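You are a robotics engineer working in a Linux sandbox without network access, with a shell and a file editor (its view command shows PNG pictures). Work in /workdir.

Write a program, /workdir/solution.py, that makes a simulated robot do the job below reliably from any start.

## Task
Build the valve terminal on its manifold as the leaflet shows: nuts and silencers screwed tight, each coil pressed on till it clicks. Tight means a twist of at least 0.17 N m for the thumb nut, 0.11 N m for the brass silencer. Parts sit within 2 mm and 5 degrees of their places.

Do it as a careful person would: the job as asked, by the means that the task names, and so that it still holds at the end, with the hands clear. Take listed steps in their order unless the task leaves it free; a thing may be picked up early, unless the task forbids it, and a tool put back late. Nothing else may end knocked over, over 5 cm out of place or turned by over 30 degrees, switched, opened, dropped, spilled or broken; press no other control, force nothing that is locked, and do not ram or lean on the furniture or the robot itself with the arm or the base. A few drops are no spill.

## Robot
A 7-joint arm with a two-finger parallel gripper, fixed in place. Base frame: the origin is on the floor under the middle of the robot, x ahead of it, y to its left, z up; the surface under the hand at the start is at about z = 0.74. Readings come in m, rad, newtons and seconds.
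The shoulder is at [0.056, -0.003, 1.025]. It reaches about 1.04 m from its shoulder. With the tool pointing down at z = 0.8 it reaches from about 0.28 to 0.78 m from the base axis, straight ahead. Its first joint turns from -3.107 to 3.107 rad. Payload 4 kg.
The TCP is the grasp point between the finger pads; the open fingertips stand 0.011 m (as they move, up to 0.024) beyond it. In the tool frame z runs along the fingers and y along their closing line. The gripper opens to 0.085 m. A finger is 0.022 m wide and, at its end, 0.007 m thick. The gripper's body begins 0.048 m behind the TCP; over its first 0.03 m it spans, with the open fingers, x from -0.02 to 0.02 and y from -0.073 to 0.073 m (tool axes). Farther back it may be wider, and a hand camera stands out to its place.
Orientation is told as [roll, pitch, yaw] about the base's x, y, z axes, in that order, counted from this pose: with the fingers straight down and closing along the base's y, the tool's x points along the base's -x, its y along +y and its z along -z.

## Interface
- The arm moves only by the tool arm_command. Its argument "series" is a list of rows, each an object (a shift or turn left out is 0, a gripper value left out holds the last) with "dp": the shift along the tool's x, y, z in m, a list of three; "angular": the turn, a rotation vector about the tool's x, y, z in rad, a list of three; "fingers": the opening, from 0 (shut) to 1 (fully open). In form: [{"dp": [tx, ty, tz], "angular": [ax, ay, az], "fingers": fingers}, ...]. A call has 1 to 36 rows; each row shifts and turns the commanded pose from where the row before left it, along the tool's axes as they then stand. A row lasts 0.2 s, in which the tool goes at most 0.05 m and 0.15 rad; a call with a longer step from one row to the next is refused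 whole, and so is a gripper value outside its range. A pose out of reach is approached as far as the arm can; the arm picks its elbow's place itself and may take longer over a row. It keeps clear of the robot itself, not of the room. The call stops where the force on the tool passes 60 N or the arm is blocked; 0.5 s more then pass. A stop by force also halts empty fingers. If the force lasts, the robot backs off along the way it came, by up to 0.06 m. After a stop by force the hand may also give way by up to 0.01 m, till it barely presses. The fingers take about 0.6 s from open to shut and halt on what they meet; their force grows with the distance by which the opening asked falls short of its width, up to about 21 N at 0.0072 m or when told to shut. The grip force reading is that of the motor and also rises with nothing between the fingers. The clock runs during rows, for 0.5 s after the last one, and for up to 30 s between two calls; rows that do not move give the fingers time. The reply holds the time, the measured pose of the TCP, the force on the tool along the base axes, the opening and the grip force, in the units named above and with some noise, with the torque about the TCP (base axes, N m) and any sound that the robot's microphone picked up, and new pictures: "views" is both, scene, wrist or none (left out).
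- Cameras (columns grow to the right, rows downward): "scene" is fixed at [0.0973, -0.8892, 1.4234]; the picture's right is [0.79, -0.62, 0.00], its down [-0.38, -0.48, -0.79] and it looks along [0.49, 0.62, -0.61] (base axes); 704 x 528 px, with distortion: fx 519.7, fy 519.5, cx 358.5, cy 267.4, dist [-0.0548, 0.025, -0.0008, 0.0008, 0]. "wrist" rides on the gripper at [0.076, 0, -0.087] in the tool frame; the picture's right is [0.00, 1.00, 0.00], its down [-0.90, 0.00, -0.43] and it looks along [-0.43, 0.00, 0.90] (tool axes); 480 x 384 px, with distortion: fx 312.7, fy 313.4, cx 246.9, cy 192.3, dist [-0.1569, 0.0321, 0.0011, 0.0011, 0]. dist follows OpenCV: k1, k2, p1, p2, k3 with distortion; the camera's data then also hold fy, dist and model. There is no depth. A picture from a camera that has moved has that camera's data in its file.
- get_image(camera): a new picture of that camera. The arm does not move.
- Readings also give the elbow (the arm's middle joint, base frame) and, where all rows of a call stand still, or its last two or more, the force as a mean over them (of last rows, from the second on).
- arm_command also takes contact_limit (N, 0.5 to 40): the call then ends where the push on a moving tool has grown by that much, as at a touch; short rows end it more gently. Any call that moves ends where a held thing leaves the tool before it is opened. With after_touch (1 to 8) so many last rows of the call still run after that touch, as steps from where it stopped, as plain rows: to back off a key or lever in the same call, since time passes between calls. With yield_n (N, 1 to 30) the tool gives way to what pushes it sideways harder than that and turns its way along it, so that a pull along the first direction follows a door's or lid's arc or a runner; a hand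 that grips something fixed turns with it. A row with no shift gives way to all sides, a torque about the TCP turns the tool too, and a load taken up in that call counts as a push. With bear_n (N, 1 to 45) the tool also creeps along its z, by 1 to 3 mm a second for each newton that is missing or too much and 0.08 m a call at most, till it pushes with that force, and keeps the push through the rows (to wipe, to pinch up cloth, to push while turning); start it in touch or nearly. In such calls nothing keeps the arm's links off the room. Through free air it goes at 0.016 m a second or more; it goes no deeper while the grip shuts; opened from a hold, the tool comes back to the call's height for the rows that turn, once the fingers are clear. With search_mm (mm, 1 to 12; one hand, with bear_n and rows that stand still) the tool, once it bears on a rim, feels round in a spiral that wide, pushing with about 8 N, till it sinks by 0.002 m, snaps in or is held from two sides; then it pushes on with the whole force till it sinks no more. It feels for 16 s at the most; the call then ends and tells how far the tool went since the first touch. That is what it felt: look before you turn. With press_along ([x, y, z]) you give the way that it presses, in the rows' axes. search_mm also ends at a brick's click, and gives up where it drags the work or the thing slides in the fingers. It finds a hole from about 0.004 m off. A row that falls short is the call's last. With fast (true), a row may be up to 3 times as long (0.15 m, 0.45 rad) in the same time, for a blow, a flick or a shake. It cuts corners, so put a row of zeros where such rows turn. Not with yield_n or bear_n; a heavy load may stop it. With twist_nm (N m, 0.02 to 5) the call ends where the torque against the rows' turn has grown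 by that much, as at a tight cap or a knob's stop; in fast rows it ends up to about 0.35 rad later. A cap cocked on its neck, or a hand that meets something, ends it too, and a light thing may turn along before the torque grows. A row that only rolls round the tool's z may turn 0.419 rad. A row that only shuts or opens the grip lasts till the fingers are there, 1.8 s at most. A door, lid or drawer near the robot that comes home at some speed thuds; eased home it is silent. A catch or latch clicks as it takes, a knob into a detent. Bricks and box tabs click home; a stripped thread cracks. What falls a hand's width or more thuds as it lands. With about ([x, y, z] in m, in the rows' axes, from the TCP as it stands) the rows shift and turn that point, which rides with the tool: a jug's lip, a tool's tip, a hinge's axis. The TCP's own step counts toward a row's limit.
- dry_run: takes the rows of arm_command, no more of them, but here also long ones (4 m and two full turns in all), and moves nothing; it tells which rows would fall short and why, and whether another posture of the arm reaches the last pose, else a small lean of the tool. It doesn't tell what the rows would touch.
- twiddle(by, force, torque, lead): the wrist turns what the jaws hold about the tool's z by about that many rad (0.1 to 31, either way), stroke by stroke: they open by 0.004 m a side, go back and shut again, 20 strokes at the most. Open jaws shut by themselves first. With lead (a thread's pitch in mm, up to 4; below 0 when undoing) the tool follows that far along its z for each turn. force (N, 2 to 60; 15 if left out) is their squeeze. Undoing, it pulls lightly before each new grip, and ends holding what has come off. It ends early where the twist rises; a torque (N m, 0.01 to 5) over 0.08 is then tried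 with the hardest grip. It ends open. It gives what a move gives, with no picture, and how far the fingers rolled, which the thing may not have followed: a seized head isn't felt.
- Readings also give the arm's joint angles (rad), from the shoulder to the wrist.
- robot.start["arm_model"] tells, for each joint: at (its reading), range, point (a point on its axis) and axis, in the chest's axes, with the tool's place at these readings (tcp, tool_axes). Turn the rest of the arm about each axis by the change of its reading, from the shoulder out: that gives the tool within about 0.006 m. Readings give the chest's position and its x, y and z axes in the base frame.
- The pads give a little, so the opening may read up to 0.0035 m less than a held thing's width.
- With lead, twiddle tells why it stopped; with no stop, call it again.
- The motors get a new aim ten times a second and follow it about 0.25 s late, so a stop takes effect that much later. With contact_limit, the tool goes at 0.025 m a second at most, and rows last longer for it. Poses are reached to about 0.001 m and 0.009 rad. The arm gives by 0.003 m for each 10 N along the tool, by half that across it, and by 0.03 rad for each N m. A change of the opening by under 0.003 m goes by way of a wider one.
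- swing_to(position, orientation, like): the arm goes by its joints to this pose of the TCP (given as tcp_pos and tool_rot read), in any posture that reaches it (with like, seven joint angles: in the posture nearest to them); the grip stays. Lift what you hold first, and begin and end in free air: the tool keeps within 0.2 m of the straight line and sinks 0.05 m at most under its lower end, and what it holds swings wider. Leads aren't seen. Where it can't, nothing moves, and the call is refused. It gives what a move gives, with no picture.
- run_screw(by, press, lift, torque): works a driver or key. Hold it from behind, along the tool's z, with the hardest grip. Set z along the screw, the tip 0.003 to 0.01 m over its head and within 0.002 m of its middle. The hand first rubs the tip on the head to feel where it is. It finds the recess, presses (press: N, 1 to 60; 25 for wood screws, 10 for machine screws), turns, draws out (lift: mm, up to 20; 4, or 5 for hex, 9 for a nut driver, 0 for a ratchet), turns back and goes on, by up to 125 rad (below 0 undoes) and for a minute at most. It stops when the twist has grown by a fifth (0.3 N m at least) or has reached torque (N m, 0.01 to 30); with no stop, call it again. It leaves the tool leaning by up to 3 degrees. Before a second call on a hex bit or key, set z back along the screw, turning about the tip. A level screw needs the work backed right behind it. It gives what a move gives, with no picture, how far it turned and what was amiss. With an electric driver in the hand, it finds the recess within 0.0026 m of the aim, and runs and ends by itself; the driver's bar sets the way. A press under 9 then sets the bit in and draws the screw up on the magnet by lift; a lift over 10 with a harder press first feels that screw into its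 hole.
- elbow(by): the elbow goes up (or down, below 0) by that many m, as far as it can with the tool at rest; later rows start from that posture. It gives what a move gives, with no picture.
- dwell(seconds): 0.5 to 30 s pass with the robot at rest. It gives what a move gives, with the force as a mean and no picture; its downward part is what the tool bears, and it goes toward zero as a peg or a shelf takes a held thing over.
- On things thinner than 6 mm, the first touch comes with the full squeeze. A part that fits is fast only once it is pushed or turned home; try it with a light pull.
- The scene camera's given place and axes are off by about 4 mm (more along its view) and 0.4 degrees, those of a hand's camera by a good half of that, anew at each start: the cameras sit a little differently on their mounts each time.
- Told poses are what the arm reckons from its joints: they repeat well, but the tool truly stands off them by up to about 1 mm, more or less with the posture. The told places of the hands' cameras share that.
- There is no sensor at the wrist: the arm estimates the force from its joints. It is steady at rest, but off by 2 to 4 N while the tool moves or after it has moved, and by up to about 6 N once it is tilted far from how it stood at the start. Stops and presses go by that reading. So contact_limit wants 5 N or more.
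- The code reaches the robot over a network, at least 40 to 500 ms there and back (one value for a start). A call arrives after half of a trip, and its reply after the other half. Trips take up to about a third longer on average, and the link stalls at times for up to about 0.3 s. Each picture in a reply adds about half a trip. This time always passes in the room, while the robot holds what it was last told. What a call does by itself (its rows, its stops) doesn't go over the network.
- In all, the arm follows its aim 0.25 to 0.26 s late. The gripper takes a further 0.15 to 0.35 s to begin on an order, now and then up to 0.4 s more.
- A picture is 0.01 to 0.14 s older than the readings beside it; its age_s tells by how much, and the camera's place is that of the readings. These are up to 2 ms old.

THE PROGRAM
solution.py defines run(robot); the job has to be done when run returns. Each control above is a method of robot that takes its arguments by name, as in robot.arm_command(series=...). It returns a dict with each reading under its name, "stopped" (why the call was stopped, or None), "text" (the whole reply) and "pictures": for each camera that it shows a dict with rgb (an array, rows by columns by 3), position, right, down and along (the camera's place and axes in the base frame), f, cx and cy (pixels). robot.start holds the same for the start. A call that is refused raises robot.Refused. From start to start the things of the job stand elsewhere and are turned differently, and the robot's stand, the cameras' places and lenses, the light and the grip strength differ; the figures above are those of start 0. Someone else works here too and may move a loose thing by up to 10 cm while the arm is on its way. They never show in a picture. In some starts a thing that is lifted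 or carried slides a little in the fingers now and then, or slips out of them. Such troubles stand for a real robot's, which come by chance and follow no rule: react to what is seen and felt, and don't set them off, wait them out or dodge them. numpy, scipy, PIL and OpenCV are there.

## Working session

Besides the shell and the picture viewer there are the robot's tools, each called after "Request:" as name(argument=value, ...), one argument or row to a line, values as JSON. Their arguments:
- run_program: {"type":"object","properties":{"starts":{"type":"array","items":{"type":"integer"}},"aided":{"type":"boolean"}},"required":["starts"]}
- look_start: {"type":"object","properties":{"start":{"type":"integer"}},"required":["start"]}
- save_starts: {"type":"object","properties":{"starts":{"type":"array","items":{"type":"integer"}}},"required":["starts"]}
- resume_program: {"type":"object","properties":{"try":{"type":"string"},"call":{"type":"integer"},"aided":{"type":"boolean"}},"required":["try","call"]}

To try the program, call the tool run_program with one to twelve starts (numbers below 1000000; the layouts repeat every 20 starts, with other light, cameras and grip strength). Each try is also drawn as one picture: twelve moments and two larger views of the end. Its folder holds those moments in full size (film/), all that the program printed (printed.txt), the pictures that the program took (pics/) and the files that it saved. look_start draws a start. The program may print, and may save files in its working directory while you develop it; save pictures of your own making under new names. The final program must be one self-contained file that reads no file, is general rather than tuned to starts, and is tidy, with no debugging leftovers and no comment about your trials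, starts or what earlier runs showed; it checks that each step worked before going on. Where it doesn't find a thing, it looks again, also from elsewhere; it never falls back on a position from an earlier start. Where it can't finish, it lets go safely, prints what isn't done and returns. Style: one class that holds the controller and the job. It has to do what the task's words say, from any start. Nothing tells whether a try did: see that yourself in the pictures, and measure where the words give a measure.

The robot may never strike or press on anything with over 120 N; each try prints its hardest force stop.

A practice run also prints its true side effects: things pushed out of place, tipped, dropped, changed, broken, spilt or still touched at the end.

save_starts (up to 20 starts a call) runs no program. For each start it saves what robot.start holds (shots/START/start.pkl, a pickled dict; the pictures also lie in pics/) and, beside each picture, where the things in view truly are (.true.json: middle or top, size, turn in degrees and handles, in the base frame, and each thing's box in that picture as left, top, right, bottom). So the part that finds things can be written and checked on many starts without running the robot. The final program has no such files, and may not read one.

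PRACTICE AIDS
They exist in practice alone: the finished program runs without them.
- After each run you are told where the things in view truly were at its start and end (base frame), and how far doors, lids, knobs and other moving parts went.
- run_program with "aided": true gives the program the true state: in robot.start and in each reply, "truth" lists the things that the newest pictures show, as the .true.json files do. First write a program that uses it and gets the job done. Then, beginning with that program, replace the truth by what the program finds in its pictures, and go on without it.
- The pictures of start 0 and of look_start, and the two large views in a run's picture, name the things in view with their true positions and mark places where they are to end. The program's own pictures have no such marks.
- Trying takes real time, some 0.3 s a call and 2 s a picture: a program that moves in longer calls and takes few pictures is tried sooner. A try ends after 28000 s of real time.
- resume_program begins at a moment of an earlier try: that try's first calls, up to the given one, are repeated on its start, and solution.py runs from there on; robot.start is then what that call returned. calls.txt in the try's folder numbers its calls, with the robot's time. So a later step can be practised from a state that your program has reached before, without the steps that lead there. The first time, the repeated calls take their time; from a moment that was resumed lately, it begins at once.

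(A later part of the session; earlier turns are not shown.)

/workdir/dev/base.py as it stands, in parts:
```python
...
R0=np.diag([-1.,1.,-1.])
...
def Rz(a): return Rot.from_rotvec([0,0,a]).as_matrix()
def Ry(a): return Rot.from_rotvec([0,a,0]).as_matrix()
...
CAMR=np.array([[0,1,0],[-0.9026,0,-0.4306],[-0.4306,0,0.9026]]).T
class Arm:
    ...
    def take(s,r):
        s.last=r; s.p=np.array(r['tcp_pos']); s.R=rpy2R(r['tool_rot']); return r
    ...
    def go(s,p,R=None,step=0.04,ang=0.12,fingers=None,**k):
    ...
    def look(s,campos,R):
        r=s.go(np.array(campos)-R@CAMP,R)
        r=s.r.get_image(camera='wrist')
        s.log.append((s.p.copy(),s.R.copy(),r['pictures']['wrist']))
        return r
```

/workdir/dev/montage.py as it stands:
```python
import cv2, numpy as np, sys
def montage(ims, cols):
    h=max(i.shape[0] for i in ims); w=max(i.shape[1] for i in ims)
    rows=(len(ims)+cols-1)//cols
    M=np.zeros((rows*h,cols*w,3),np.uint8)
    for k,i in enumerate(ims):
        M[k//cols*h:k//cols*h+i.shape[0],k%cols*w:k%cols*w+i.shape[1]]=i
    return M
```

Request:
run_program(
  starts=[0],
  aided=true,
)

```text
start 0: the program ran to its end; ended at 36 s after 32 calls; force stops 0; side effects: none; picture: runs/003_start0/film.png
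truly, at the start (base frame, m): seal plate middle [0.679, -0.097, 0.758], turned -90.0 degrees; seal plate middle [0.679, -0.14, 0.758], turned -90.0 degrees; seal plate middle [0.679, -0.183, 0.758], turned -90.0 degrees; seal plate middle [0.679, -0.226, 0.758], turned -90.0 degrees; seal plate middle [0.679, -0.269, 0.758], turned -90.0 degrees; blue valve middle [0.383, -0.09, 0.763], turned 145.0 degrees; red valve middle [0.398, 0.128, 0.763], turned -47.0 degrees; blanking block middle [0.447, 0.034, 0.757], turned 105.0 degrees; blue valve middle [0.767, 0.162, 0.763], turned 152.0 degrees; red valve middle [0.493, 0.113, 0.771], turned 125.0 degrees; clamp bar middle [0.595, -0.412, 0.762], turned 0.0 degrees; thumb nut middle [0.754, -0.572, 0.749], turned 130.0 degrees; thumb nut middle [0.497, -0.553, 0.757], turned -93.0 degrees; solenoid coil middle [0.786, -0.407, 0.753], turned 131.0 degrees; solenoid coil middle [0.644, -0.337, 0.753], turned -137.0 degrees; solenoid coil middle [0.33, -0.326, 0.753], turned 37.0 degrees
truly, at the end (base frame, m): seal plate middle [0.679, -0.097, 0.758], turned -90.0 degrees; seal plate middle [0.679, -0.14, 0.758], turned -90.0 degrees; seal plate middle [0.679, -0.183, 0.758], turned -90.0 degrees; seal plate middle [0.679, -0.226, 0.758], turned -90.0 degrees; seal plate middle [0.679, -0.269, 0.758], turned -90.0 degrees; blue valve middle [0.383, -0.09, 0.763], turned 145.0 degrees; red valve middle [0.398, 0.128, 0.763], turned -47.0 degrees; blanking block middle [0.447, 0.034, 0.757], turned 105.0 degrees; blue valve middle [0.767, 0.162, 0.763], turned 152.0 degrees; red valve middle [0.493, 0.113, 0.771], turned 125.0 degrees; clamp bar middle [0.595, -0.412, 0.762], turned 0.0 degrees; thumb nut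 middle [0.754, -0.572, 0.749], turned 130.0 degrees; thumb nut middle [0.497, -0.553, 0.757], turned -93.0 degrees; solenoid coil middle [0.786, -0.407, 0.753], turned 131.0 degrees; solenoid coil middle [0.644, -0.337, 0.753], turned -137.0 degrees; solenoid coil middle [0.33, -0.326, 0.753], turned 37.0 degrees
, 0.046], 'yaw': 152.0, 'tilt': 0, 'foot_top_z': [0.74, 0.786]}, {'name': 'red valve', 'centre': [0.493, 0.113, 0.771], 'size': [0.022, 0.064, 0.046], 'yaw': 125.0, 'tilt': 0, 'foot_top_z': [0.748, 0.794]}, {'name': 'clamp bar', 'centre': [0.595, -0.412, 0.762], 'size': [0.242, 0.018, 0.008], 'yaw': 0.0, 'tilt': 0, 'foot_top_z': [0.758, 0.766]}, {'name': 'thumb nut', 'centre': [0.754, -0.572, 0.749], 'size': [0.024, 0.024, 0.018], 'yaw': 130.0, 'tilt': 0, 'foot_top_z': [0.74, 0.758]}, {'name': 'thumb nut', 'centre': [0.497, -0.553, 0.757], 'size': [0.024, 0.024, 0.018], 'yaw': -93.0, 'tilt': 0, 'foot_top_z': [0.748, 0.766]}, {'name': 'solenoid coil', 'centre': [0.786, -0.407, 0.753], 'size': [0.022, 0.022, 0.027], 'yaw': 131.0, 'tilt': 0, 'foot_top_z': [0.74, 0.767]}, {'name': 'solenoid coil', 'centre': [0.644, -0.337, 0.753], 'size': [0.022, 0.022, 0.027], 'yaw': -137.0, 'tilt': 0, 'foot_top_z': [0.74, 0.767]}, {'name': 'solenoid coil', 'centre': [0.33, -0.326, 0.753], 'size': [0.022, 0.022, 0.027], 'yaw': 37.0, 'tilt': 0, 'foot_top_z': [0.74, 0.767]}]
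time: 2.3
tcp_pos: [0.4497, -0.1808, 1.0497]
tool_rot: [-0.002, -0.002, -0.003]
contact_force: [-0.1, -0.4, -0.7]
torque: [-0.04, -0.02, -0.04]
width: 0.0852
grasp_force: 0.2
joint angles: [-0.494, 0.297, -0.077, 1.492, 0.024, 1.351, -2.731]
elbow: [0.166, -0.0631, 1.4269]
joints allow a turn about the tool's z of: [0.349, -6.283]
chest position: [-0.0002, -0.0001, 1.0248]
chest axes: [[1.0, 0.0, 0.0], [0.0, 1.0, 0.0], [0.0, 0.0, 1.0]]
[ 0.6922 -0.1788  0.9915] [0.0, -0.595, 0.002] [-0.3, 1.3, 0.6]
[ 0.7719 -0.0994  0.9708] [0.004, -0.602, -0.001] [-0.2, 0.2, 0.3]
[ 0.7713 -0.1809  0.9712] [0.0, -0.601, 0.0] [-1.0, 0.3, 0.6]
[ 0.7724 -0.2587  0.9716] [0.0, -0.602, 0.0] [-0.2, 0.2, 0.0]
[ 0.7413 -0.2608  0.911 ] [0.0, -0.602, 0.0] [-0.1, 0.9, 0.7]
[ 0.7414 -0.1814  0.9103] [-0.007, -0.595, 0.003] [-0.5, 0.5, 1.0]
[ 0.7428 -0.1005  0.9123] [0.005, -0.604, -0.003] [-0.8, 0.2, -0.4]
taken
[ 0.5358 -0.1004  0.892 ] [-0.002, 0.009, 0.0] [0.6, -0.2, -0.6]
[ 0.5361 -0.1799  0.8932] [0.007, 0.0, 0.002] [0.2, 0.9, 0.7]
[ 0.5352 -0.27    0.8932] [-0.004, -0.004, -0.007] [-0.6, 0.3, -1.1]
[ 0.6757 -0.1809  0.8637] [-0.002, 0.006, 0.0] [0.3, -0.5, -0.6]
[ 0.527  -0.4687  0.8915] [-0.002, -0.001, 0.005] [0.0, -1.5, -0.4]
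[ 0.585  -0.4863  0.8927] [-0.005, -0.006, -0.002] [-0.9, 0.1, -0.6]
[ 0.3259 -0.3711  0.833 ] [-0.002, -0.002, -0.002] [-0.6, 0.0, 0.3]
[ 0.3752 -0.0904  0.8541] [-0.003, 0.002, 0.004] [-1.3, 0.1, 0.3]
```

```bash
cd /workdir; ls runs/003_start0 runs/003_start0/*/ ; cat runs/003_start0/calls.txt | head -20; python3 -c "
import sys; sys.path.insert(0,'dev')
from montage import *
import glob
f=sorted(glob.glob('runs/003_start0/pics/*wrist.png')); print(f)
ims=[cv2.imread(x) for x in f]
cv2.imwrite('dev/a.png',montage(ims[:9],3))
"
```

```text
runs/003_start0:
calls.txt
ex1.pkl
film
film.png
pics
printed.txt
solution.py

runs/003_start0/film/:
00_0s.png
01_5s.png
02_5s.png
03_10s.png
04_17s.png
05_17s.png
06_23s.png
07_23s.png
08_29s.png
09_36s.png
10_36s.png
11_36s.png

runs/003_start0/pics/:
000_scene.json
000_scene.png
000_wrist.json
000_wrist.png
004_wrist.json
004_wrist.png
006_wrist.json
006_wrist.png
008_wrist.json
008_wrist.png
011_wrist.json
011_wrist.png
013_wrist.json
013_wrist.png
015_wrist.json
015_wrist.png
017_wrist.json
017_wrist.png
021_wrist.json
021_wrist.png
023_wrist.json
023_wrist.png
025_wrist.json
025_wrist.png
028_wrist.json
028_wrist.png
030_wrist.json
030_wrist.png
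033_wrist.json
033_wrist.png
035_wrist.json
035_wrist.png
038_wrist.json
038_wrist.png
1 2.3 s arm_command
2 5.1 s arm_command
3 5.2 s get_image
4 6.7 s arm_command
5 6.7 s get_image
6 8.2 s arm_command
7 8.3 s get_image
8 10.1 s arm_command
9 10.2 s get_image
10 12.0 s arm_command
11 12.1 s get_image
12 13.4 s arm_command
13 13.5 s get_image
14 14.8 s arm_command
15 14.9 s get_image
16 16.9 s arm_command
17 18.4 s arm_command
18 18.5 s get_image
19 19.5 s arm_command
20 19.6 s get_image
['runs/003_start0/pics/000_wrist.png', 'runs/003_start0/pics/004_wrist.png', 'runs/003_start0/pics/006_wrist.png', 'runs/003_start0/pics/008_wrist.png', 'runs/003_start0/pics/011_wrist.png', 'runs/003_start0/pics/013_wrist.png', 'runs/003_start0/pics/015_wrist.png', 'runs/003_start0/pics/017_wrist.png', 'runs/003_start0/pics/021_wrist.png', 'runs/003_start0/pics/023_wrist.png', 'runs/003_start0/pics/025_wrist.png', 'runs/003_start0/pics/028_wrist.png', 'runs/003_start0/pics/030_wrist.png', 'runs/003_start0/pics/033_wrist.png', 'runs/003_start0/pics/035_wrist.png', 'runs/003_start0/pics/038_wrist.png']
```

View /workdir/dev/a.png

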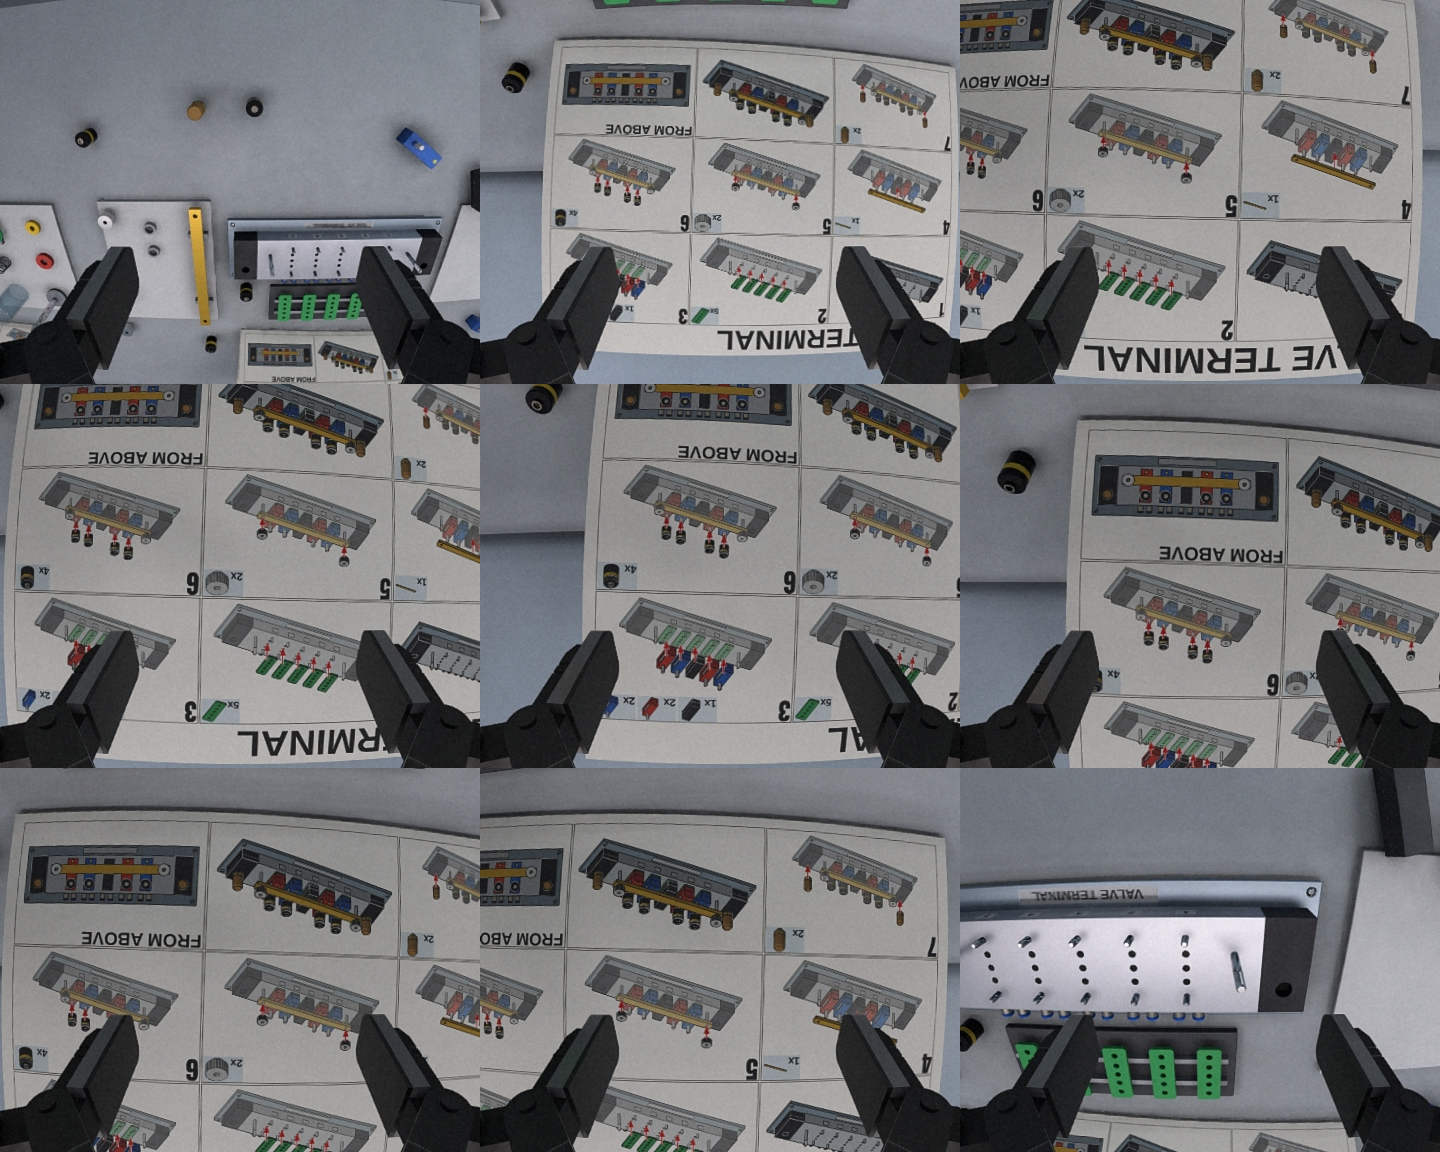

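```bash
cd /workdir; python3 -c "
import sys; sys.path.insert(0,'dev')
from montage import *
import glob
f=sorted(glob.glob('runs/003_start0/pics/*wrist.png'))
ims=[cv2.imread(x) for x in f]
def up(i,s): return cv2.resize(i,None,fx=s,fy=s,interpolation=cv2.INTER_CUBIC)
a=up(ims[6][50:190,10:400][::-1,::-1],3.5)
b=up(ims[4][210:350,100:350][::-1,::-1],3.5)
cv2.imwrite('dev/a.png',montage([a,b],1))
cv2.imwrite('dev/b.png',montage([up(i,1.5) for i in (ims[9],ims[11],ims[12],ims[13],ims[14],ims[15])],2))
"
```

```text
(no output)
```

View /workdir/dev/a.png

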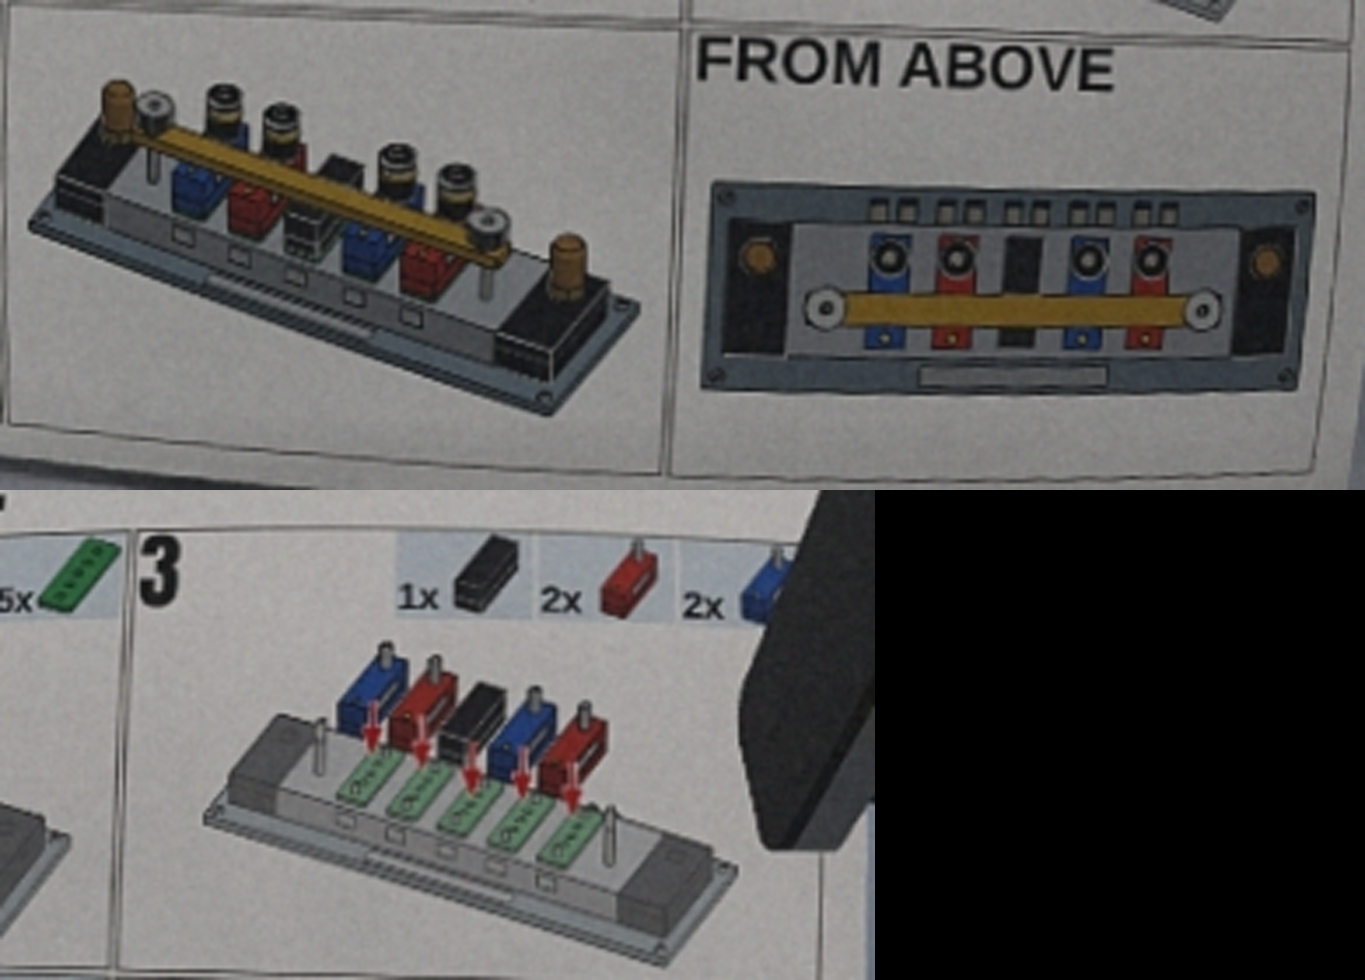

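View /workdir/dev/b.png

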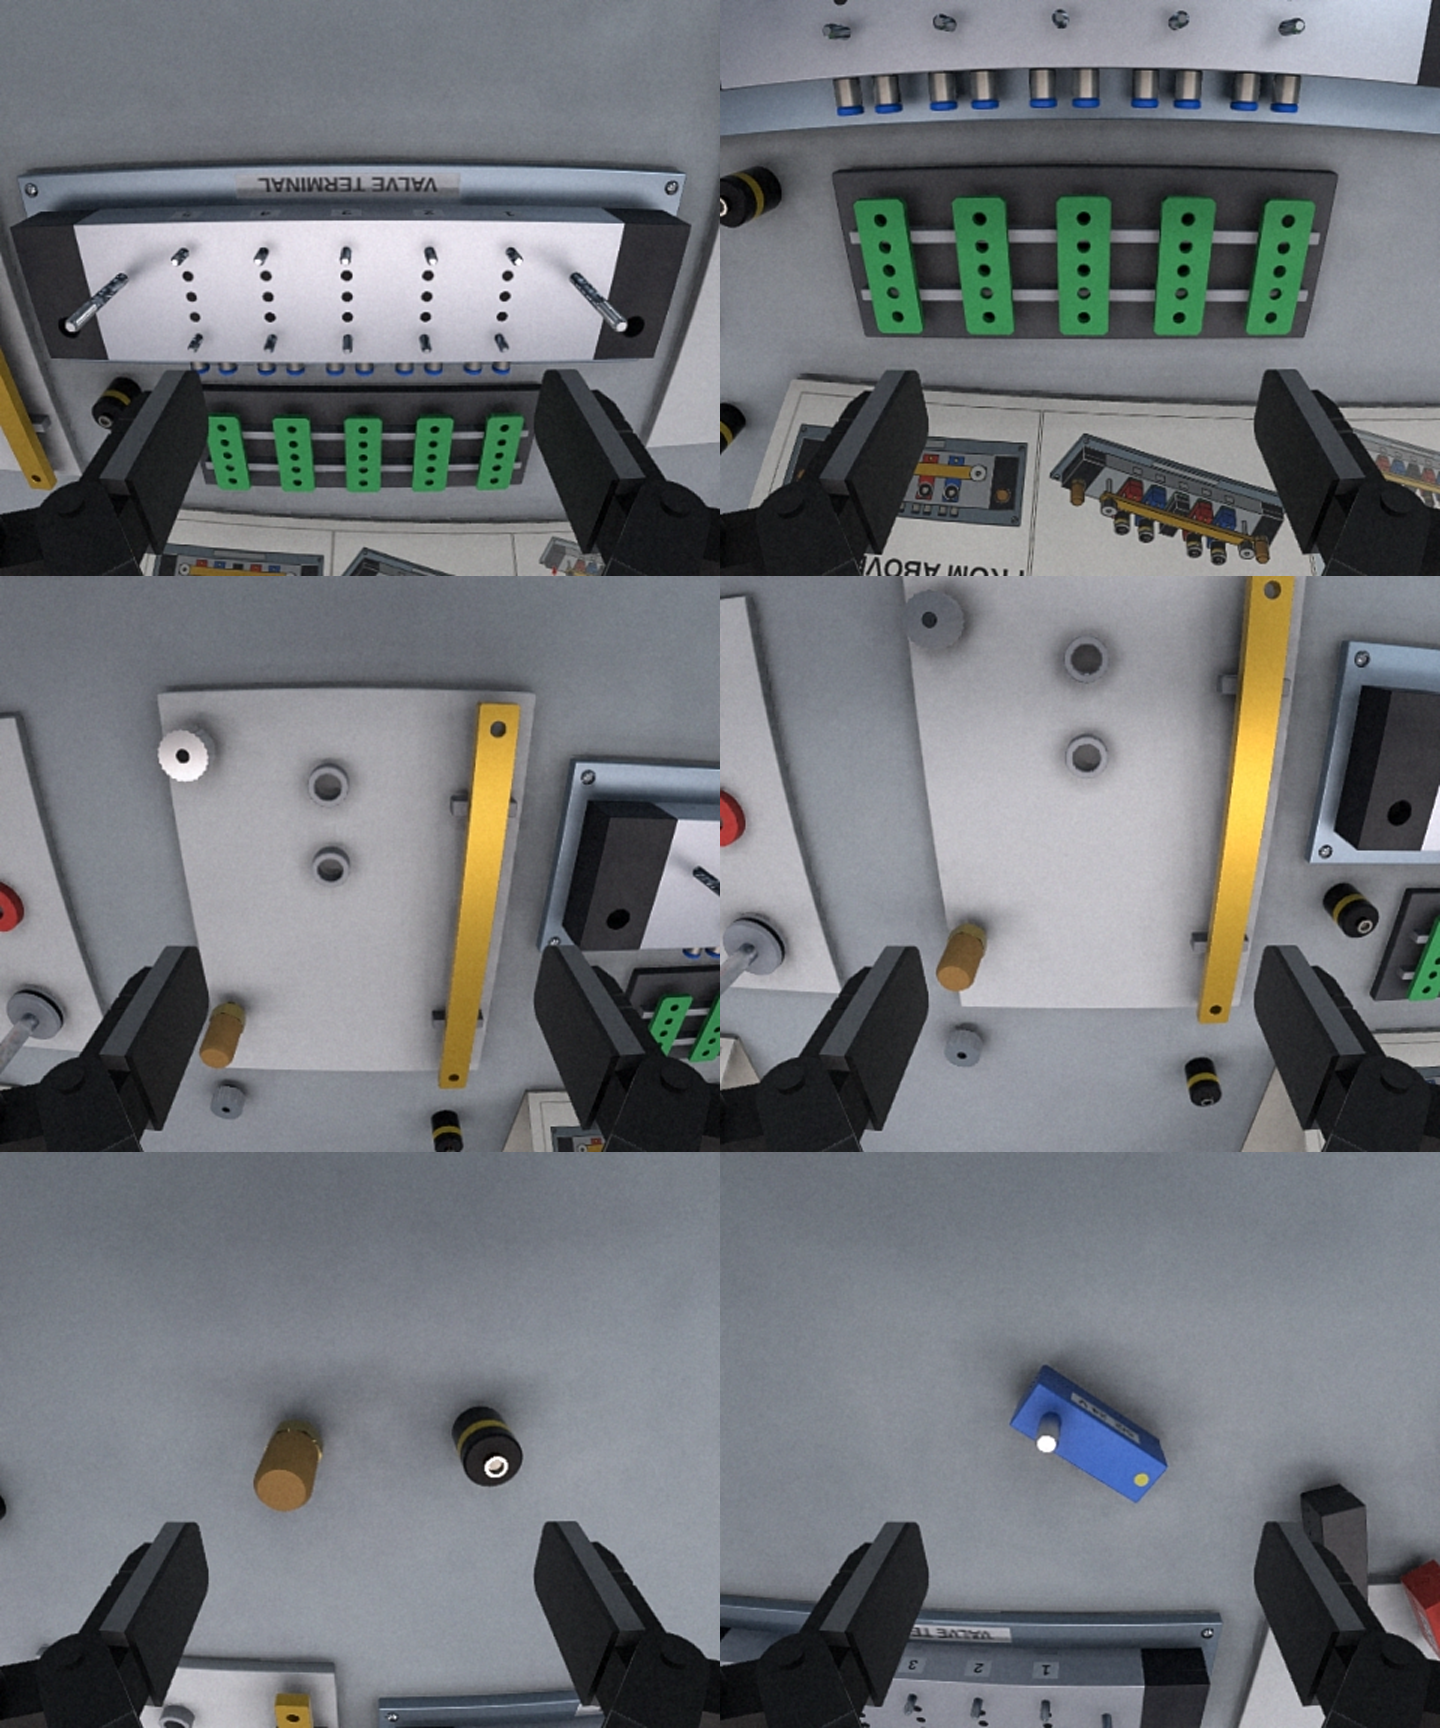

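```bash
cd /workdir; cat >> dev/base.py <<'E'
    def aim(s,target,dist,yaw,tilt=0.0,up=0.0):
        R=Rz(yaw)@Ry(-tilt)@R0
        d=R@CAMR@np.array([0,-up,1.]); d/=np.linalg.norm(d)
        return s.look(np.array(target)-dist*d,R)
E
cat > dev/ex2.py <<'E'
def run(robot):
    a=Arm(robot)
    np.set_printoptions(precision=4,suppress=True)
    r=a.go([0.45,-0.18,1.0],R0)
    M=np.array([0.58,-0.18,0.78])
    for yaw,dist,tilt,off in ((0,0.2,0,0),(0,0.17,0,0.07),(0,0.17,0,-0.07),(0.0,0.36,0,0),(0.8,0.22,0,0),(1.57,0.17,0,0.08),(1.57,0.17,0,-0.1),(2.4,0.22,0,0),(3.14,0.2,-0.15,0),(3.9,0.22,0,0),(4.71,0.17,0,-0.08),(4.71,0.17,0,0.1)):
        a.aim(M+[0,off,0],dist,yaw,tilt,0.1); print(a.p,a.last['tool_rot'],a.last['contact_force'],a.last['joint angles'])
    a.go([0.45,-0.18,1.0],Rz(3.14)@R0)
    a.go([0.45,-0.18,0.9],Rz(1.57)@R0)
    print('small moves')
    for i in range(6):
        r=a.take(robot.arm_command(series=[{'dp':[0.0003,0,0]}])); print(r['tcp_pos'],r['tool_rot'],r['time'])
    for i in range(3):
        r=a.take(robot.arm_command(series=[{'dp':[0,0,0]}])); print(r['tcp_pos'],r['tool_rot'],r['time'],r['contact_force'])
    for i in range(4):
        r=a.take(robot.arm_command(series=[{'dp':[-0.0003,0,0],'angular':[0.003,0,0]}])); print(r['tcp_pos'],r['tool_rot'],r['time'])
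    for i in range(4):
        r=a.go([0.45,-0.18,0.9],Rz(1.57)@R0); print(r['tcp_pos'],r['tool_rot'],r['time'])
    print('big move')
    r=a.go([0.55,-0.3,0.95],Rz(1.0)@R0); print(r['tcp_pos'],r['tool_rot'],r['time'])
    for i in range(3):
        r=a.take(robot.dwell(seconds=0.5)); print(r['tcp_pos'],r['tool_rot'],r['time'])
    for i in range(4):
        r=a.go([0.55,-0.3,0.95],Rz(1.0)@R0); print(r['tcp_pos'],r['tool_rot'],r['time'])
    print(r['text'])
    S=[]
    az=np.arctan2(0.62,0.49)
    for yaw,f,t in ((az+np.pi/2,1,0.66),(az+np.pi/2,0.26,0.66),(az,0.26,0),(az,1,0)):
        R=Rz(yaw)@R0
        if t: R=Rot.from_rotvec(0.66*np.array([0.7852,-0.6192,0])*-1).as_matrix()@R
        else: R=Rot.from_rotvec(0.66*np.array([0.7852,-0.6192,0])*-1).as_matrix()@R
        c=np.array([0.0973,-0.8892,1.4234])+0.42*np.array([0.4898,0.6212,-0.6118])
        a.go(c+0.09*R[:,2],R,fingers=f)
        a.take(robot.arm_command(series=[{'fingers':f}]))
        r=robot.get_image(camera='scene'); S.append((a.p.copy(),a.R.copy(),r['pictures']['scene'],a.last['width']))
        print(a.p,a.last['width'],a.last['grasp_force'])
    pickle.dump((a.log,S),open('ex2.pkl','wb'))
E
cat dev/base.py dev/ex2.py > solution.py
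```

```text
(no output)
```

Request:
run_program(
  starts=[0],
)

```text
start 0: the program ran to its end; ended at 70 s after 64 calls; force stops 0; side effects: none; picture: runs/004_start0/film.png
truly, at the start (base frame, m): seal plate middle [0.679, -0.097, 0.758], turned -90.0 degrees; seal plate middle [0.679, -0.14, 0.758], turned -90.0 degrees; seal plate middle [0.679, -0.183, 0.758], turned -90.0 degrees; seal plate middle [0.679, -0.226, 0.758], turned -90.0 degrees; seal plate middle [0.679, -0.269, 0.758], turned -90.0 degrees; blue valve middle [0.383, -0.09, 0.763], turned 145.0 degrees; red valve middle [0.398, 0.128, 0.763], turned -47.0 degrees; blanking block middle [0.447, 0.034, 0.757], turned 105.0 degrees; blue valve middle [0.767, 0.162, 0.763], turned 152.0 degrees; red valve middle [0.493, 0.113, 0.771], turned 125.0 degrees; clamp bar middle [0.595, -0.412, 0.762], turned 0.0 degrees; thumb nut middle [0.754, -0.572, 0.749], turned 130.0 degrees; thumb nut middle [0.497, -0.553, 0.757], turned -93.0 degrees; solenoid coil middle [0.786, -0.407, 0.753], turned 131.0 degrees; solenoid coil middle [0.644, -0.337, 0.753], turned -137.0 degrees; solenoid coil middle [0.33, -0.326, 0.753], turned 37.0 degrees
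truly, at the end (base frame, m): blue valve middle [0.383, -0.09, 0.763], turned 145.0 degrees; red valve middle [0.398, 0.128, 0.763], turned -47.0 degrees; blanking block middle [0.447, 0.034, 0.757], turned 105.0 degrees; red valve middle [0.493, 0.113, 0.771], turned 125.0 degrees; clamp bar middle [0.595, -0.412, 0.762], turned 0.0 degrees; thumb nut middle [0.754, -0.572, 0.749], turned 130.0 degrees; thumb nut middle [0.497, -0.553, 0.757], turned -93.0 degrees; solenoid coil middle [0.786, -0.407, 0.753], turned 131.0 degrees; solenoid coil middle [0.644, -0.337, 0.753], turned -137.0 degrees; solenoid coil middle [0.33, -0.326, 0.753], turned 37.0 degrees; solenoid coil middle [0.367, -0.561, 0.753], turned 29.0 degrees; brass silencer middle [0.332, -0.4, 0.761], turned 28.0 degrees; brass silencer middle [0.661, -0.555, 0.769], turned -178.0 degrees; bumper ring middle [0.517, -0.695, 0.752], turned -90.0 degrees; barrel seal middle [0.525, -0.783, 0.758], turned -90.0 degrees
 0.75, -0.51, 1.33, 0.368, 1.155, -0.668]
[ 0.5564 -0.1802  0.8785] [-0.002, 0.15, 3.138] [-0.8, 0.3, -1.0] [-0.822, 0.716, -0.724, 1.609, 0.545, 0.874, -0.075]
[ 0.5788 -0.1816  0.9003] [0.003, 0.0, -2.384] [0.3, -0.3, -0.9] [-0.771, 0.862, -0.881, 1.321, 0.667, 1.257, 0.623]
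[ 0.5797 -0.2785  0.8528] [0.0, 0.002, -1.574] [0.3, -0.8, -0.4] [-0.916, 1.056, -1.007, 1.196, 0.86, 1.316, 1.534]
[ 0.5804 -0.0981  0.8529] [0.0, -0.003, -1.576] [-0.5, 1.3, -0.3] [-0.7, 0.956, -1.016, 1.457, 0.843, 1.203, 1.129]
small moves
[0.4492, -0.1802, 0.8988] [0.002, -0.002, 1.569] 34.9
[0.4493, -0.1802, 0.8988] [0.002, -0.002, 1.569] 35.7
[0.4493, -0.1802, 0.8987] [0.002, -0.002, 1.569] 36.5
[0.4493, -0.1802, 0.8988] [0.002, -0.002, 1.569] 37.4
[0.4494, -0.1819, 0.8987] [0.002, -0.003, 1.569] 38.2
[0.4494, -0.1818, 0.8987] [0.002, -0.002, 1.569] 39.0
[0.4494, -0.1818, 0.8987] [0.002, -0.002, 1.569] 39.8 [0.4, -0.1, -1.1]
[0.4494, -0.1818, 0.8987] [0.002, -0.002, 1.569] 40.6 [0.3, -0.2, -0.9]
[0.4494, -0.1818, 0.8987] [0.002, -0.002, 1.569] 41.4 [0.3, -0.4, -0.8]
[0.4494, -0.1818, 0.8987] [0.002, -0.002, 1.569] 42.2
[0.4503, -0.181, 0.8988] [-0.005, 0.003, 1.569] 43.0
[0.4501, -0.1809, 0.8989] [-0.005, 0.003, 1.569] 43.8
[0.4491, -0.1803, 0.8989] [-0.005, 0.003, 1.569] 44.6
[0.4505, -0.1799, 0.9] [-0.005, 0.003, 1.569] 45.4
[0.4506, -0.18, 0.9001] [0.002, -0.003, 1.569] 46.2
[0.449, -0.1801, 0.8999] [0.002, -0.003, 1.569] 47.0
[0.4503, -0.18, 0.9002] [-0.003, 0.003, 1.569] 47.8
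big move
[0.5506, -0.2996, 0.9495] [0.003, -0.005, 1.002] 49.4
[0.5504, -0.2994, 0.9494] [0.002, -0.003, 1.003] 50.5
[0.5504, -0.2995, 0.9493] [0.002, -0.003, 1.003] 51.6
[0.5504, -0.2995, 0.9493] [0.002, -0.003, 1.003] 52.7
[0.55, -0.3006, 0.9507] [0.002, 0.003, 1.003] 53.6
[0.5501, -0.3004, 0.9497] [0.002, -0.004, 0.995] 54.4
[0.55, -0.2989, 0.95] [-0.007, 0.007, 1.003] 55.2
[0.5501, -0.3005, 0.9497] [0.002, -0.003, 1.003] 56.0
time: 56.0
tcp_pos: [0.5501, -0.3005, 0.9497]
tool_rot: [0.002, -0.003, 1.003]
contact_force: [0.4, -0.5, -0.8]
torque: [-0.06, 0.17, -0.15]
width: 0.0852
grasp_force: 0.0
joint angles: [-0.66, 0.719, -0.216, 1.136, 0.143, 1.302, -1.681]
elbow: [0.2749, -0.174, 1.3421]
joints allow a turn about the tool's z of: [1.92, -5.236]
chest position: [-0.0002, -0.0001, 1.0248]
chest axes: [[1.0, 0.0, 0.0], [0.0, 1.0, 0.0], [0.0, 0.0, 1.0]]
[ 0.2676 -0.6704  1.0959] 0.0852 0.1
[ 0.2688 -0.6715  1.0952] 0.022 0.1
[ 0.2686 -0.6717  1.0954] 0.022 0.0
[ 0.2686 -0.6716  1.0949] 0.0852 0.1
```

```bash
cd /workdir; head -9 runs/004_start0/printed.txt; python3 -c "
import sys; sys.path.insert(0,'dev')
from montage import *
import pickle
L,S=pickle.load(open('runs/004_start0/ex2.pkl','rb'))
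cv2.imwrite('dev/a.png',montage([l[2]['rgb'][:,:,::-1] for l in L],3))
cv2.imwrite('dev/b.png',montage([l[2]['rgb'][:,:,::-1] for l in S],2))
"
```

```text
[ 0.5892 -0.1803  0.881 ] [-0.003, 0.002, -0.003] [-0.7, -2.1, 0.9] [-0.38, 0.737, -0.096, 1.321, 0.077, 1.087, -2.871]
[ 0.597  -0.1107  0.8532] [0.004, -0.003, 0.003] [-0.3, -0.6, 0.3] [-0.168, 0.74, 0.072, 1.412, -0.063, 0.988, -2.883]
[ 0.5994 -0.2485  0.8528] [0.005, 0.0, 0.002] [-0.6, 0.6, 0.3] [-0.401, 0.843, 0.07, 1.199, -0.063, 1.105, -2.663]
[ 0.5345 -0.1801  1.031 ] [-0.005, 0.0, -0.002] [-1.0, -0.9, -0.1] [-0.318, 0.487, 0.075, 1.262, -0.03, 1.391, -2.754]
[ 0.5801 -0.1794  0.9003] [-0.002, -0.003, 0.803] [0.5, 0.4, 0.3] [-0.386, 0.693, -0.091, 1.339, 0.061, 1.108, -2.049]
[ 0.5799 -0.0811  0.8522] [0.004, -0.004, 1.565] [-1.0, -0.6, 0.2] [-0.323, 0.728, -0.281, 1.482, 0.222, 0.967, -1.592]
[ 0.5817 -0.2601  0.8551] [-0.002, 0.007, 1.571] [0.1, 0.5, -0.2] [-0.616, 0.838, -0.304, 1.246, 0.26, 1.091, -1.285]
[ 0.5778 -0.1795  0.8998] [-0.002, -0.003, 2.407] [0.1, -0.3, -1.0] [-0.609, 0.75, -0.51, 1.33, 0.368, 1.155, -0.668]
[ 0.5564 -0.1802  0.8785] [-0.002, 0.15, 3.138] [-0.8, 0.3, -1.0] [-0.822, 0.716, -0.724, 1.609, 0.545, 0.874, -0.075]
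```

View /workdir/dev/a.png

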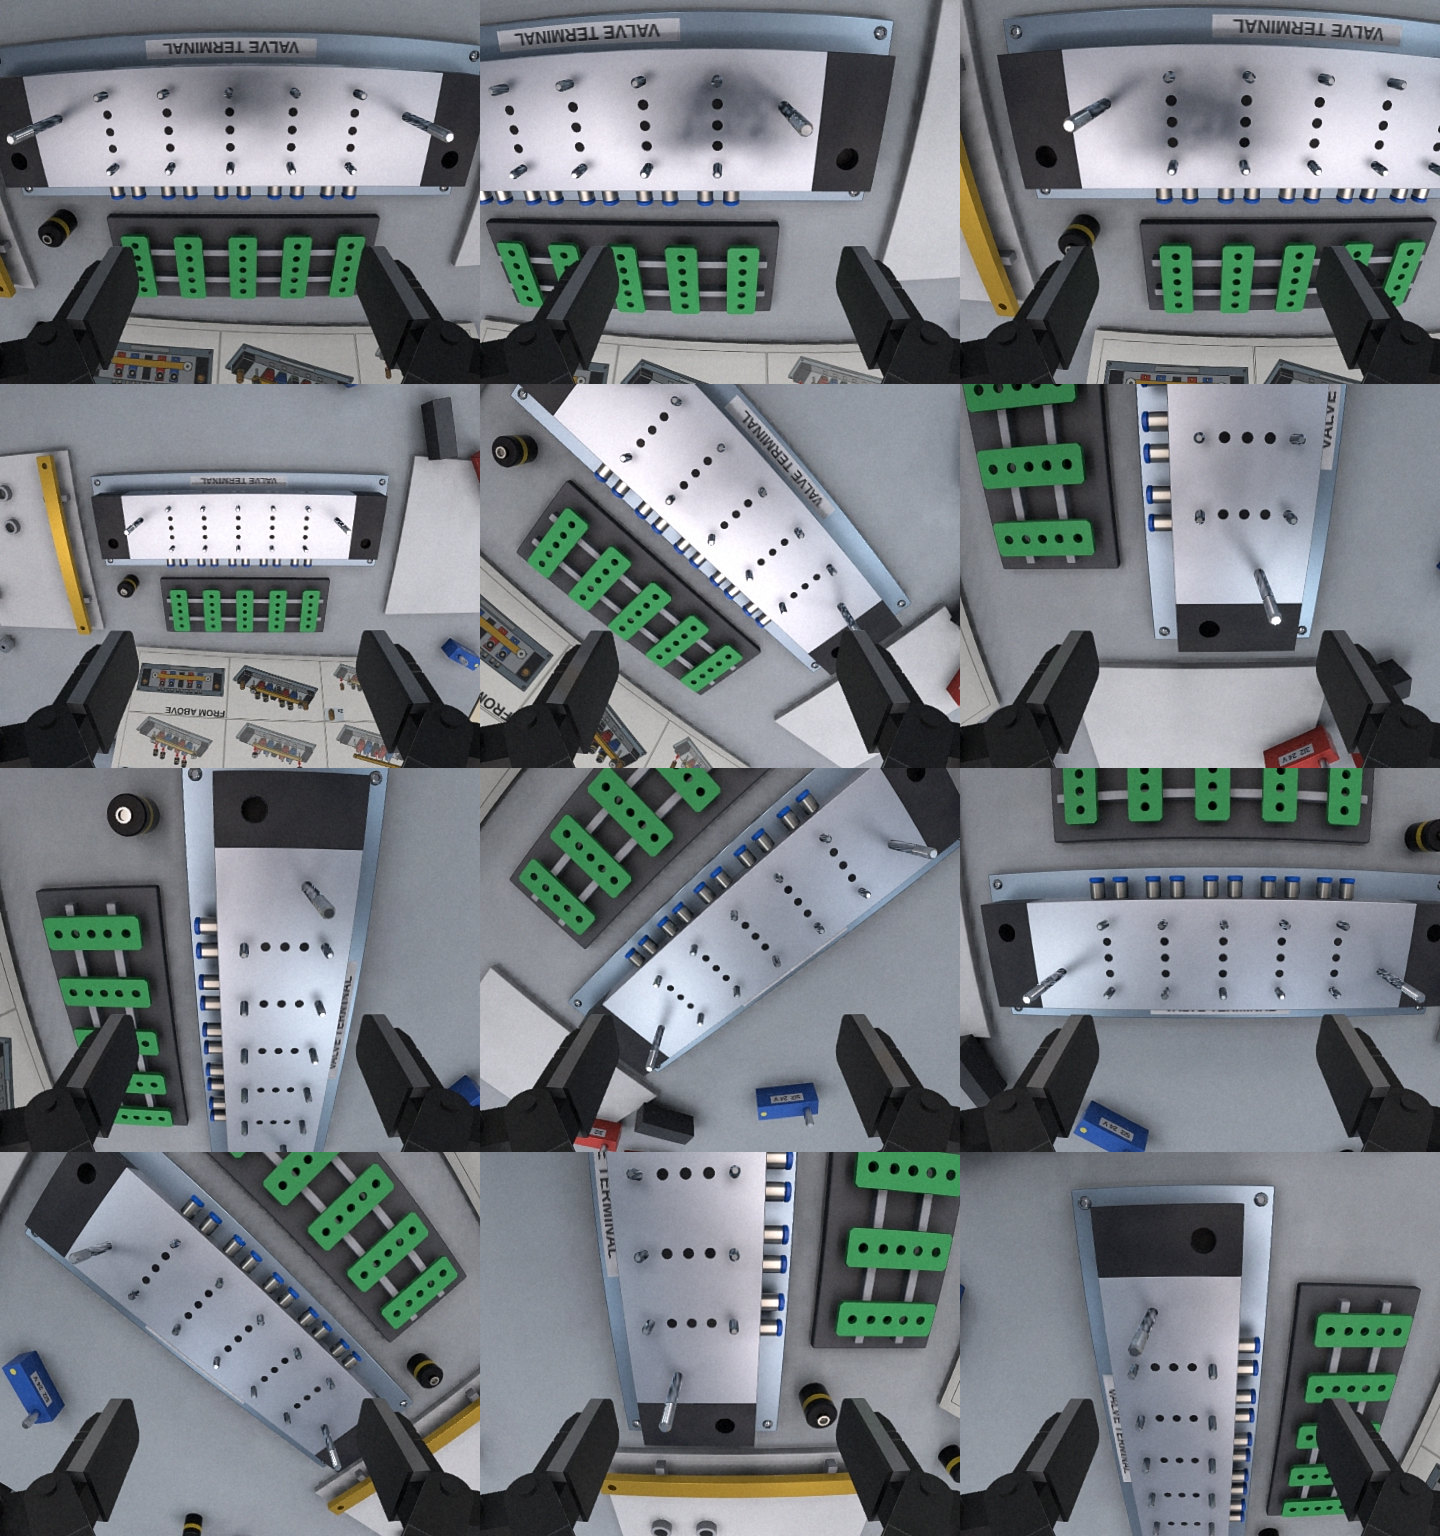

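View /workdir/dev/b.png

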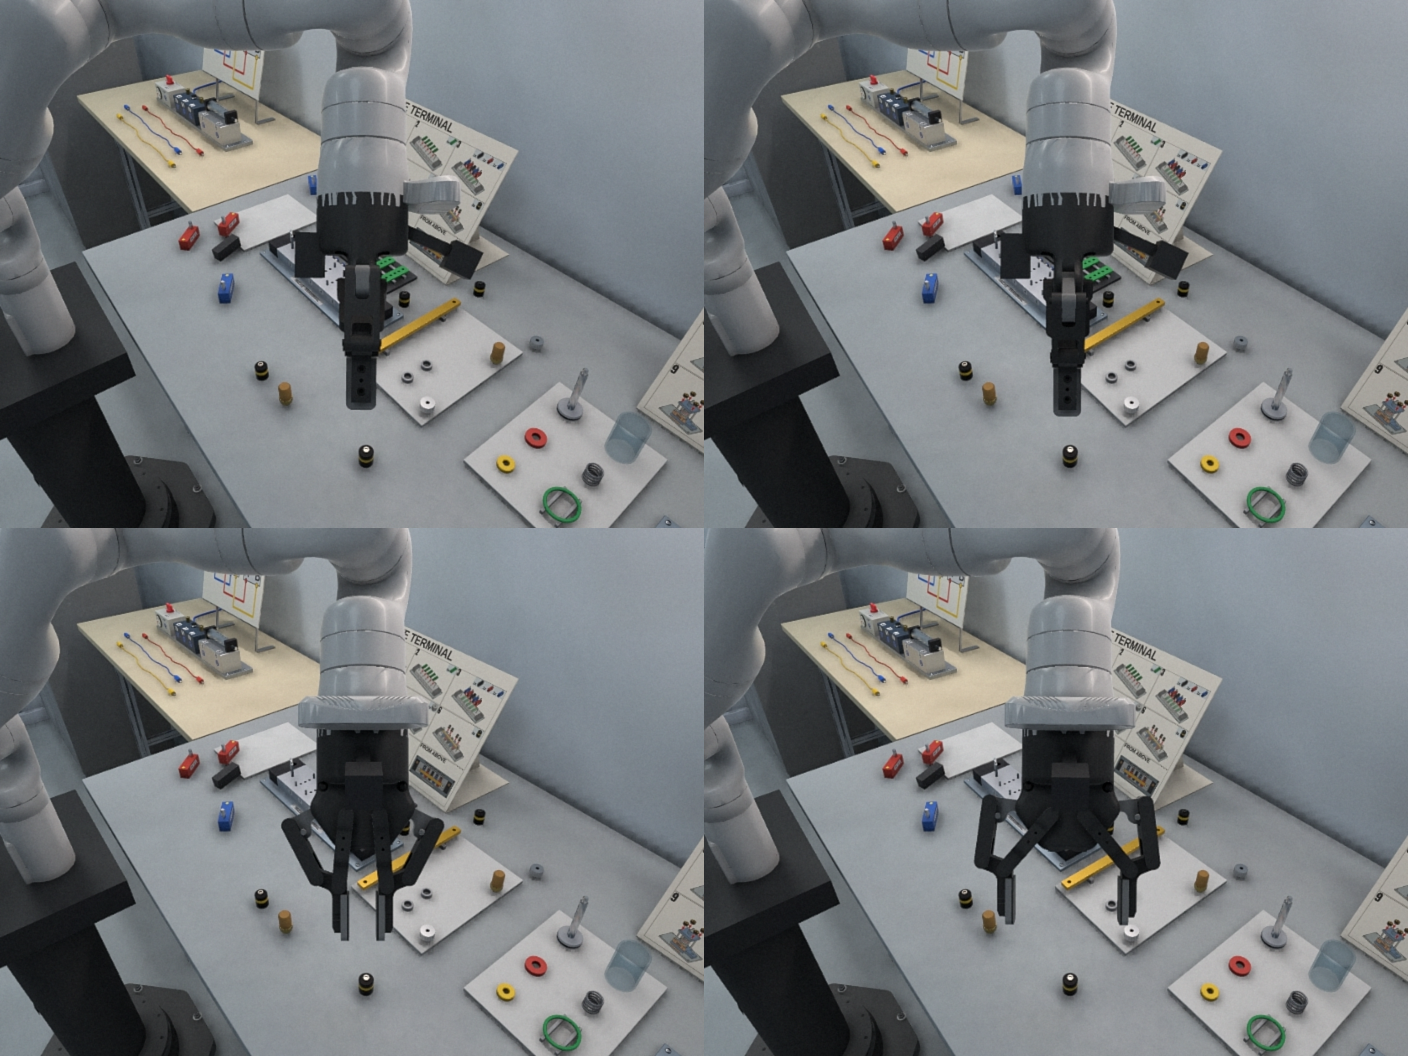

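```bash
cd /workdir; cat > dev/geo.py <<'E'
import numpy as np, cv2, pickle
from scipy.spatial.transform import Rotation as Rot
np.set_printoptions(precision=4,suppress=True,linewidth=160)
def camR(p):
    R=np.array([p['right'],p['down'],p['along']]).T
    u,_,v=np.linalg.svd(R); return u@v
def proj(p,X,R=None,t=None):
    R=camR(p) if R is None else R; t=p['position'] if t is None else t
    c=(np.asarray(X)-t)@R
    x=c[...,0]/c[...,2]; y=c[...,1]/c[...,2]; r2=x*x+y*y
    k1,k2,p1,p2,k3=p['dist']
    s=1+k1*r2+k2*r2*r2
    xd=x*s+2*p1*x*y+p2*(r2+2*x*x); yd=y*s+p1*(r2+2*y*y)+2*p2*x*y
    return np.stack([p['f']*xd+p['cx'],p['fy']*yd+p['cy']],-1)
def ortho(p,o,ex,ey,xr,yr,res,R=None,t=None,grid=0.01):
    xs=np.arange(xr[0],xr[1],res); ys=np.arange(yr[0],yr[1],res)
    X=np.array(o)+xs[None,:,None]*np.array(ex)+ys[:,None,None]*np.array(ey)
    uv=proj(p,X,R,t).astype(np.float32)
    im=cv2.remap(p['rgb'][:,:,::-1].copy(),uv[...,0],uv[...,1],cv2.INTER_CUBIC)
    if grid:
        o2=im.copy()
        for k in range(int(np.ceil(xr[0]/grid)),int(np.floor(xr[1]/grid))+1):
            c=int(round((k*grid-xr[0])/res)); cv2.line(o2,(c,0),(c,im.shape[0]),(0,0,255) if k%5==0 else (0,255,255),1); cv2.putText(im,str(int(round(k*grid*1000))),(c+1,10),0,0.33,(255,0,0),1)
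        for k in range(int(np.ceil(yr[0]/grid)),int(np.floor(yr[1]/grid))+1):
            c=int(round((k*grid-yr[0])/res)); cv2.line(o2,(0,c),(im.shape[1],c),(0,0,255) if k%5==0 else (0,255,255),1); cv2.putText(im,str(int(round(k*grid*1000))),(1,c-1),0,0.33,(255,0,0),1)
        im=cv2.addWeighted(im,0.75,o2,0.25,0)
    return im
E
python3 -c "
import sys; sys.path.insert(0,'dev')
from montage import *; from geo import *
L,S=pickle.load(open('runs/004_start0/ex2.pkl','rb'))
ims=[]
for k,(p,R,pic,w) in enumerate(S):
    if k==0: continue
    pic=dict(pic); pic['rgb']=(255*(pic['rgb']/255.)**0.6).astype(np.uint8)
    ex=R[:,0] if k<2 else R[:,1]
    ims.append(ortho(pic,p,ex,R[:,2],(-0.09,0.11) if k<2 else (-0.085,0.085),(-0.2,0.04),0.00033))
cv2.imwrite('dev/a.png',np.hstack(ims))
"
```

```text
(no output)
```

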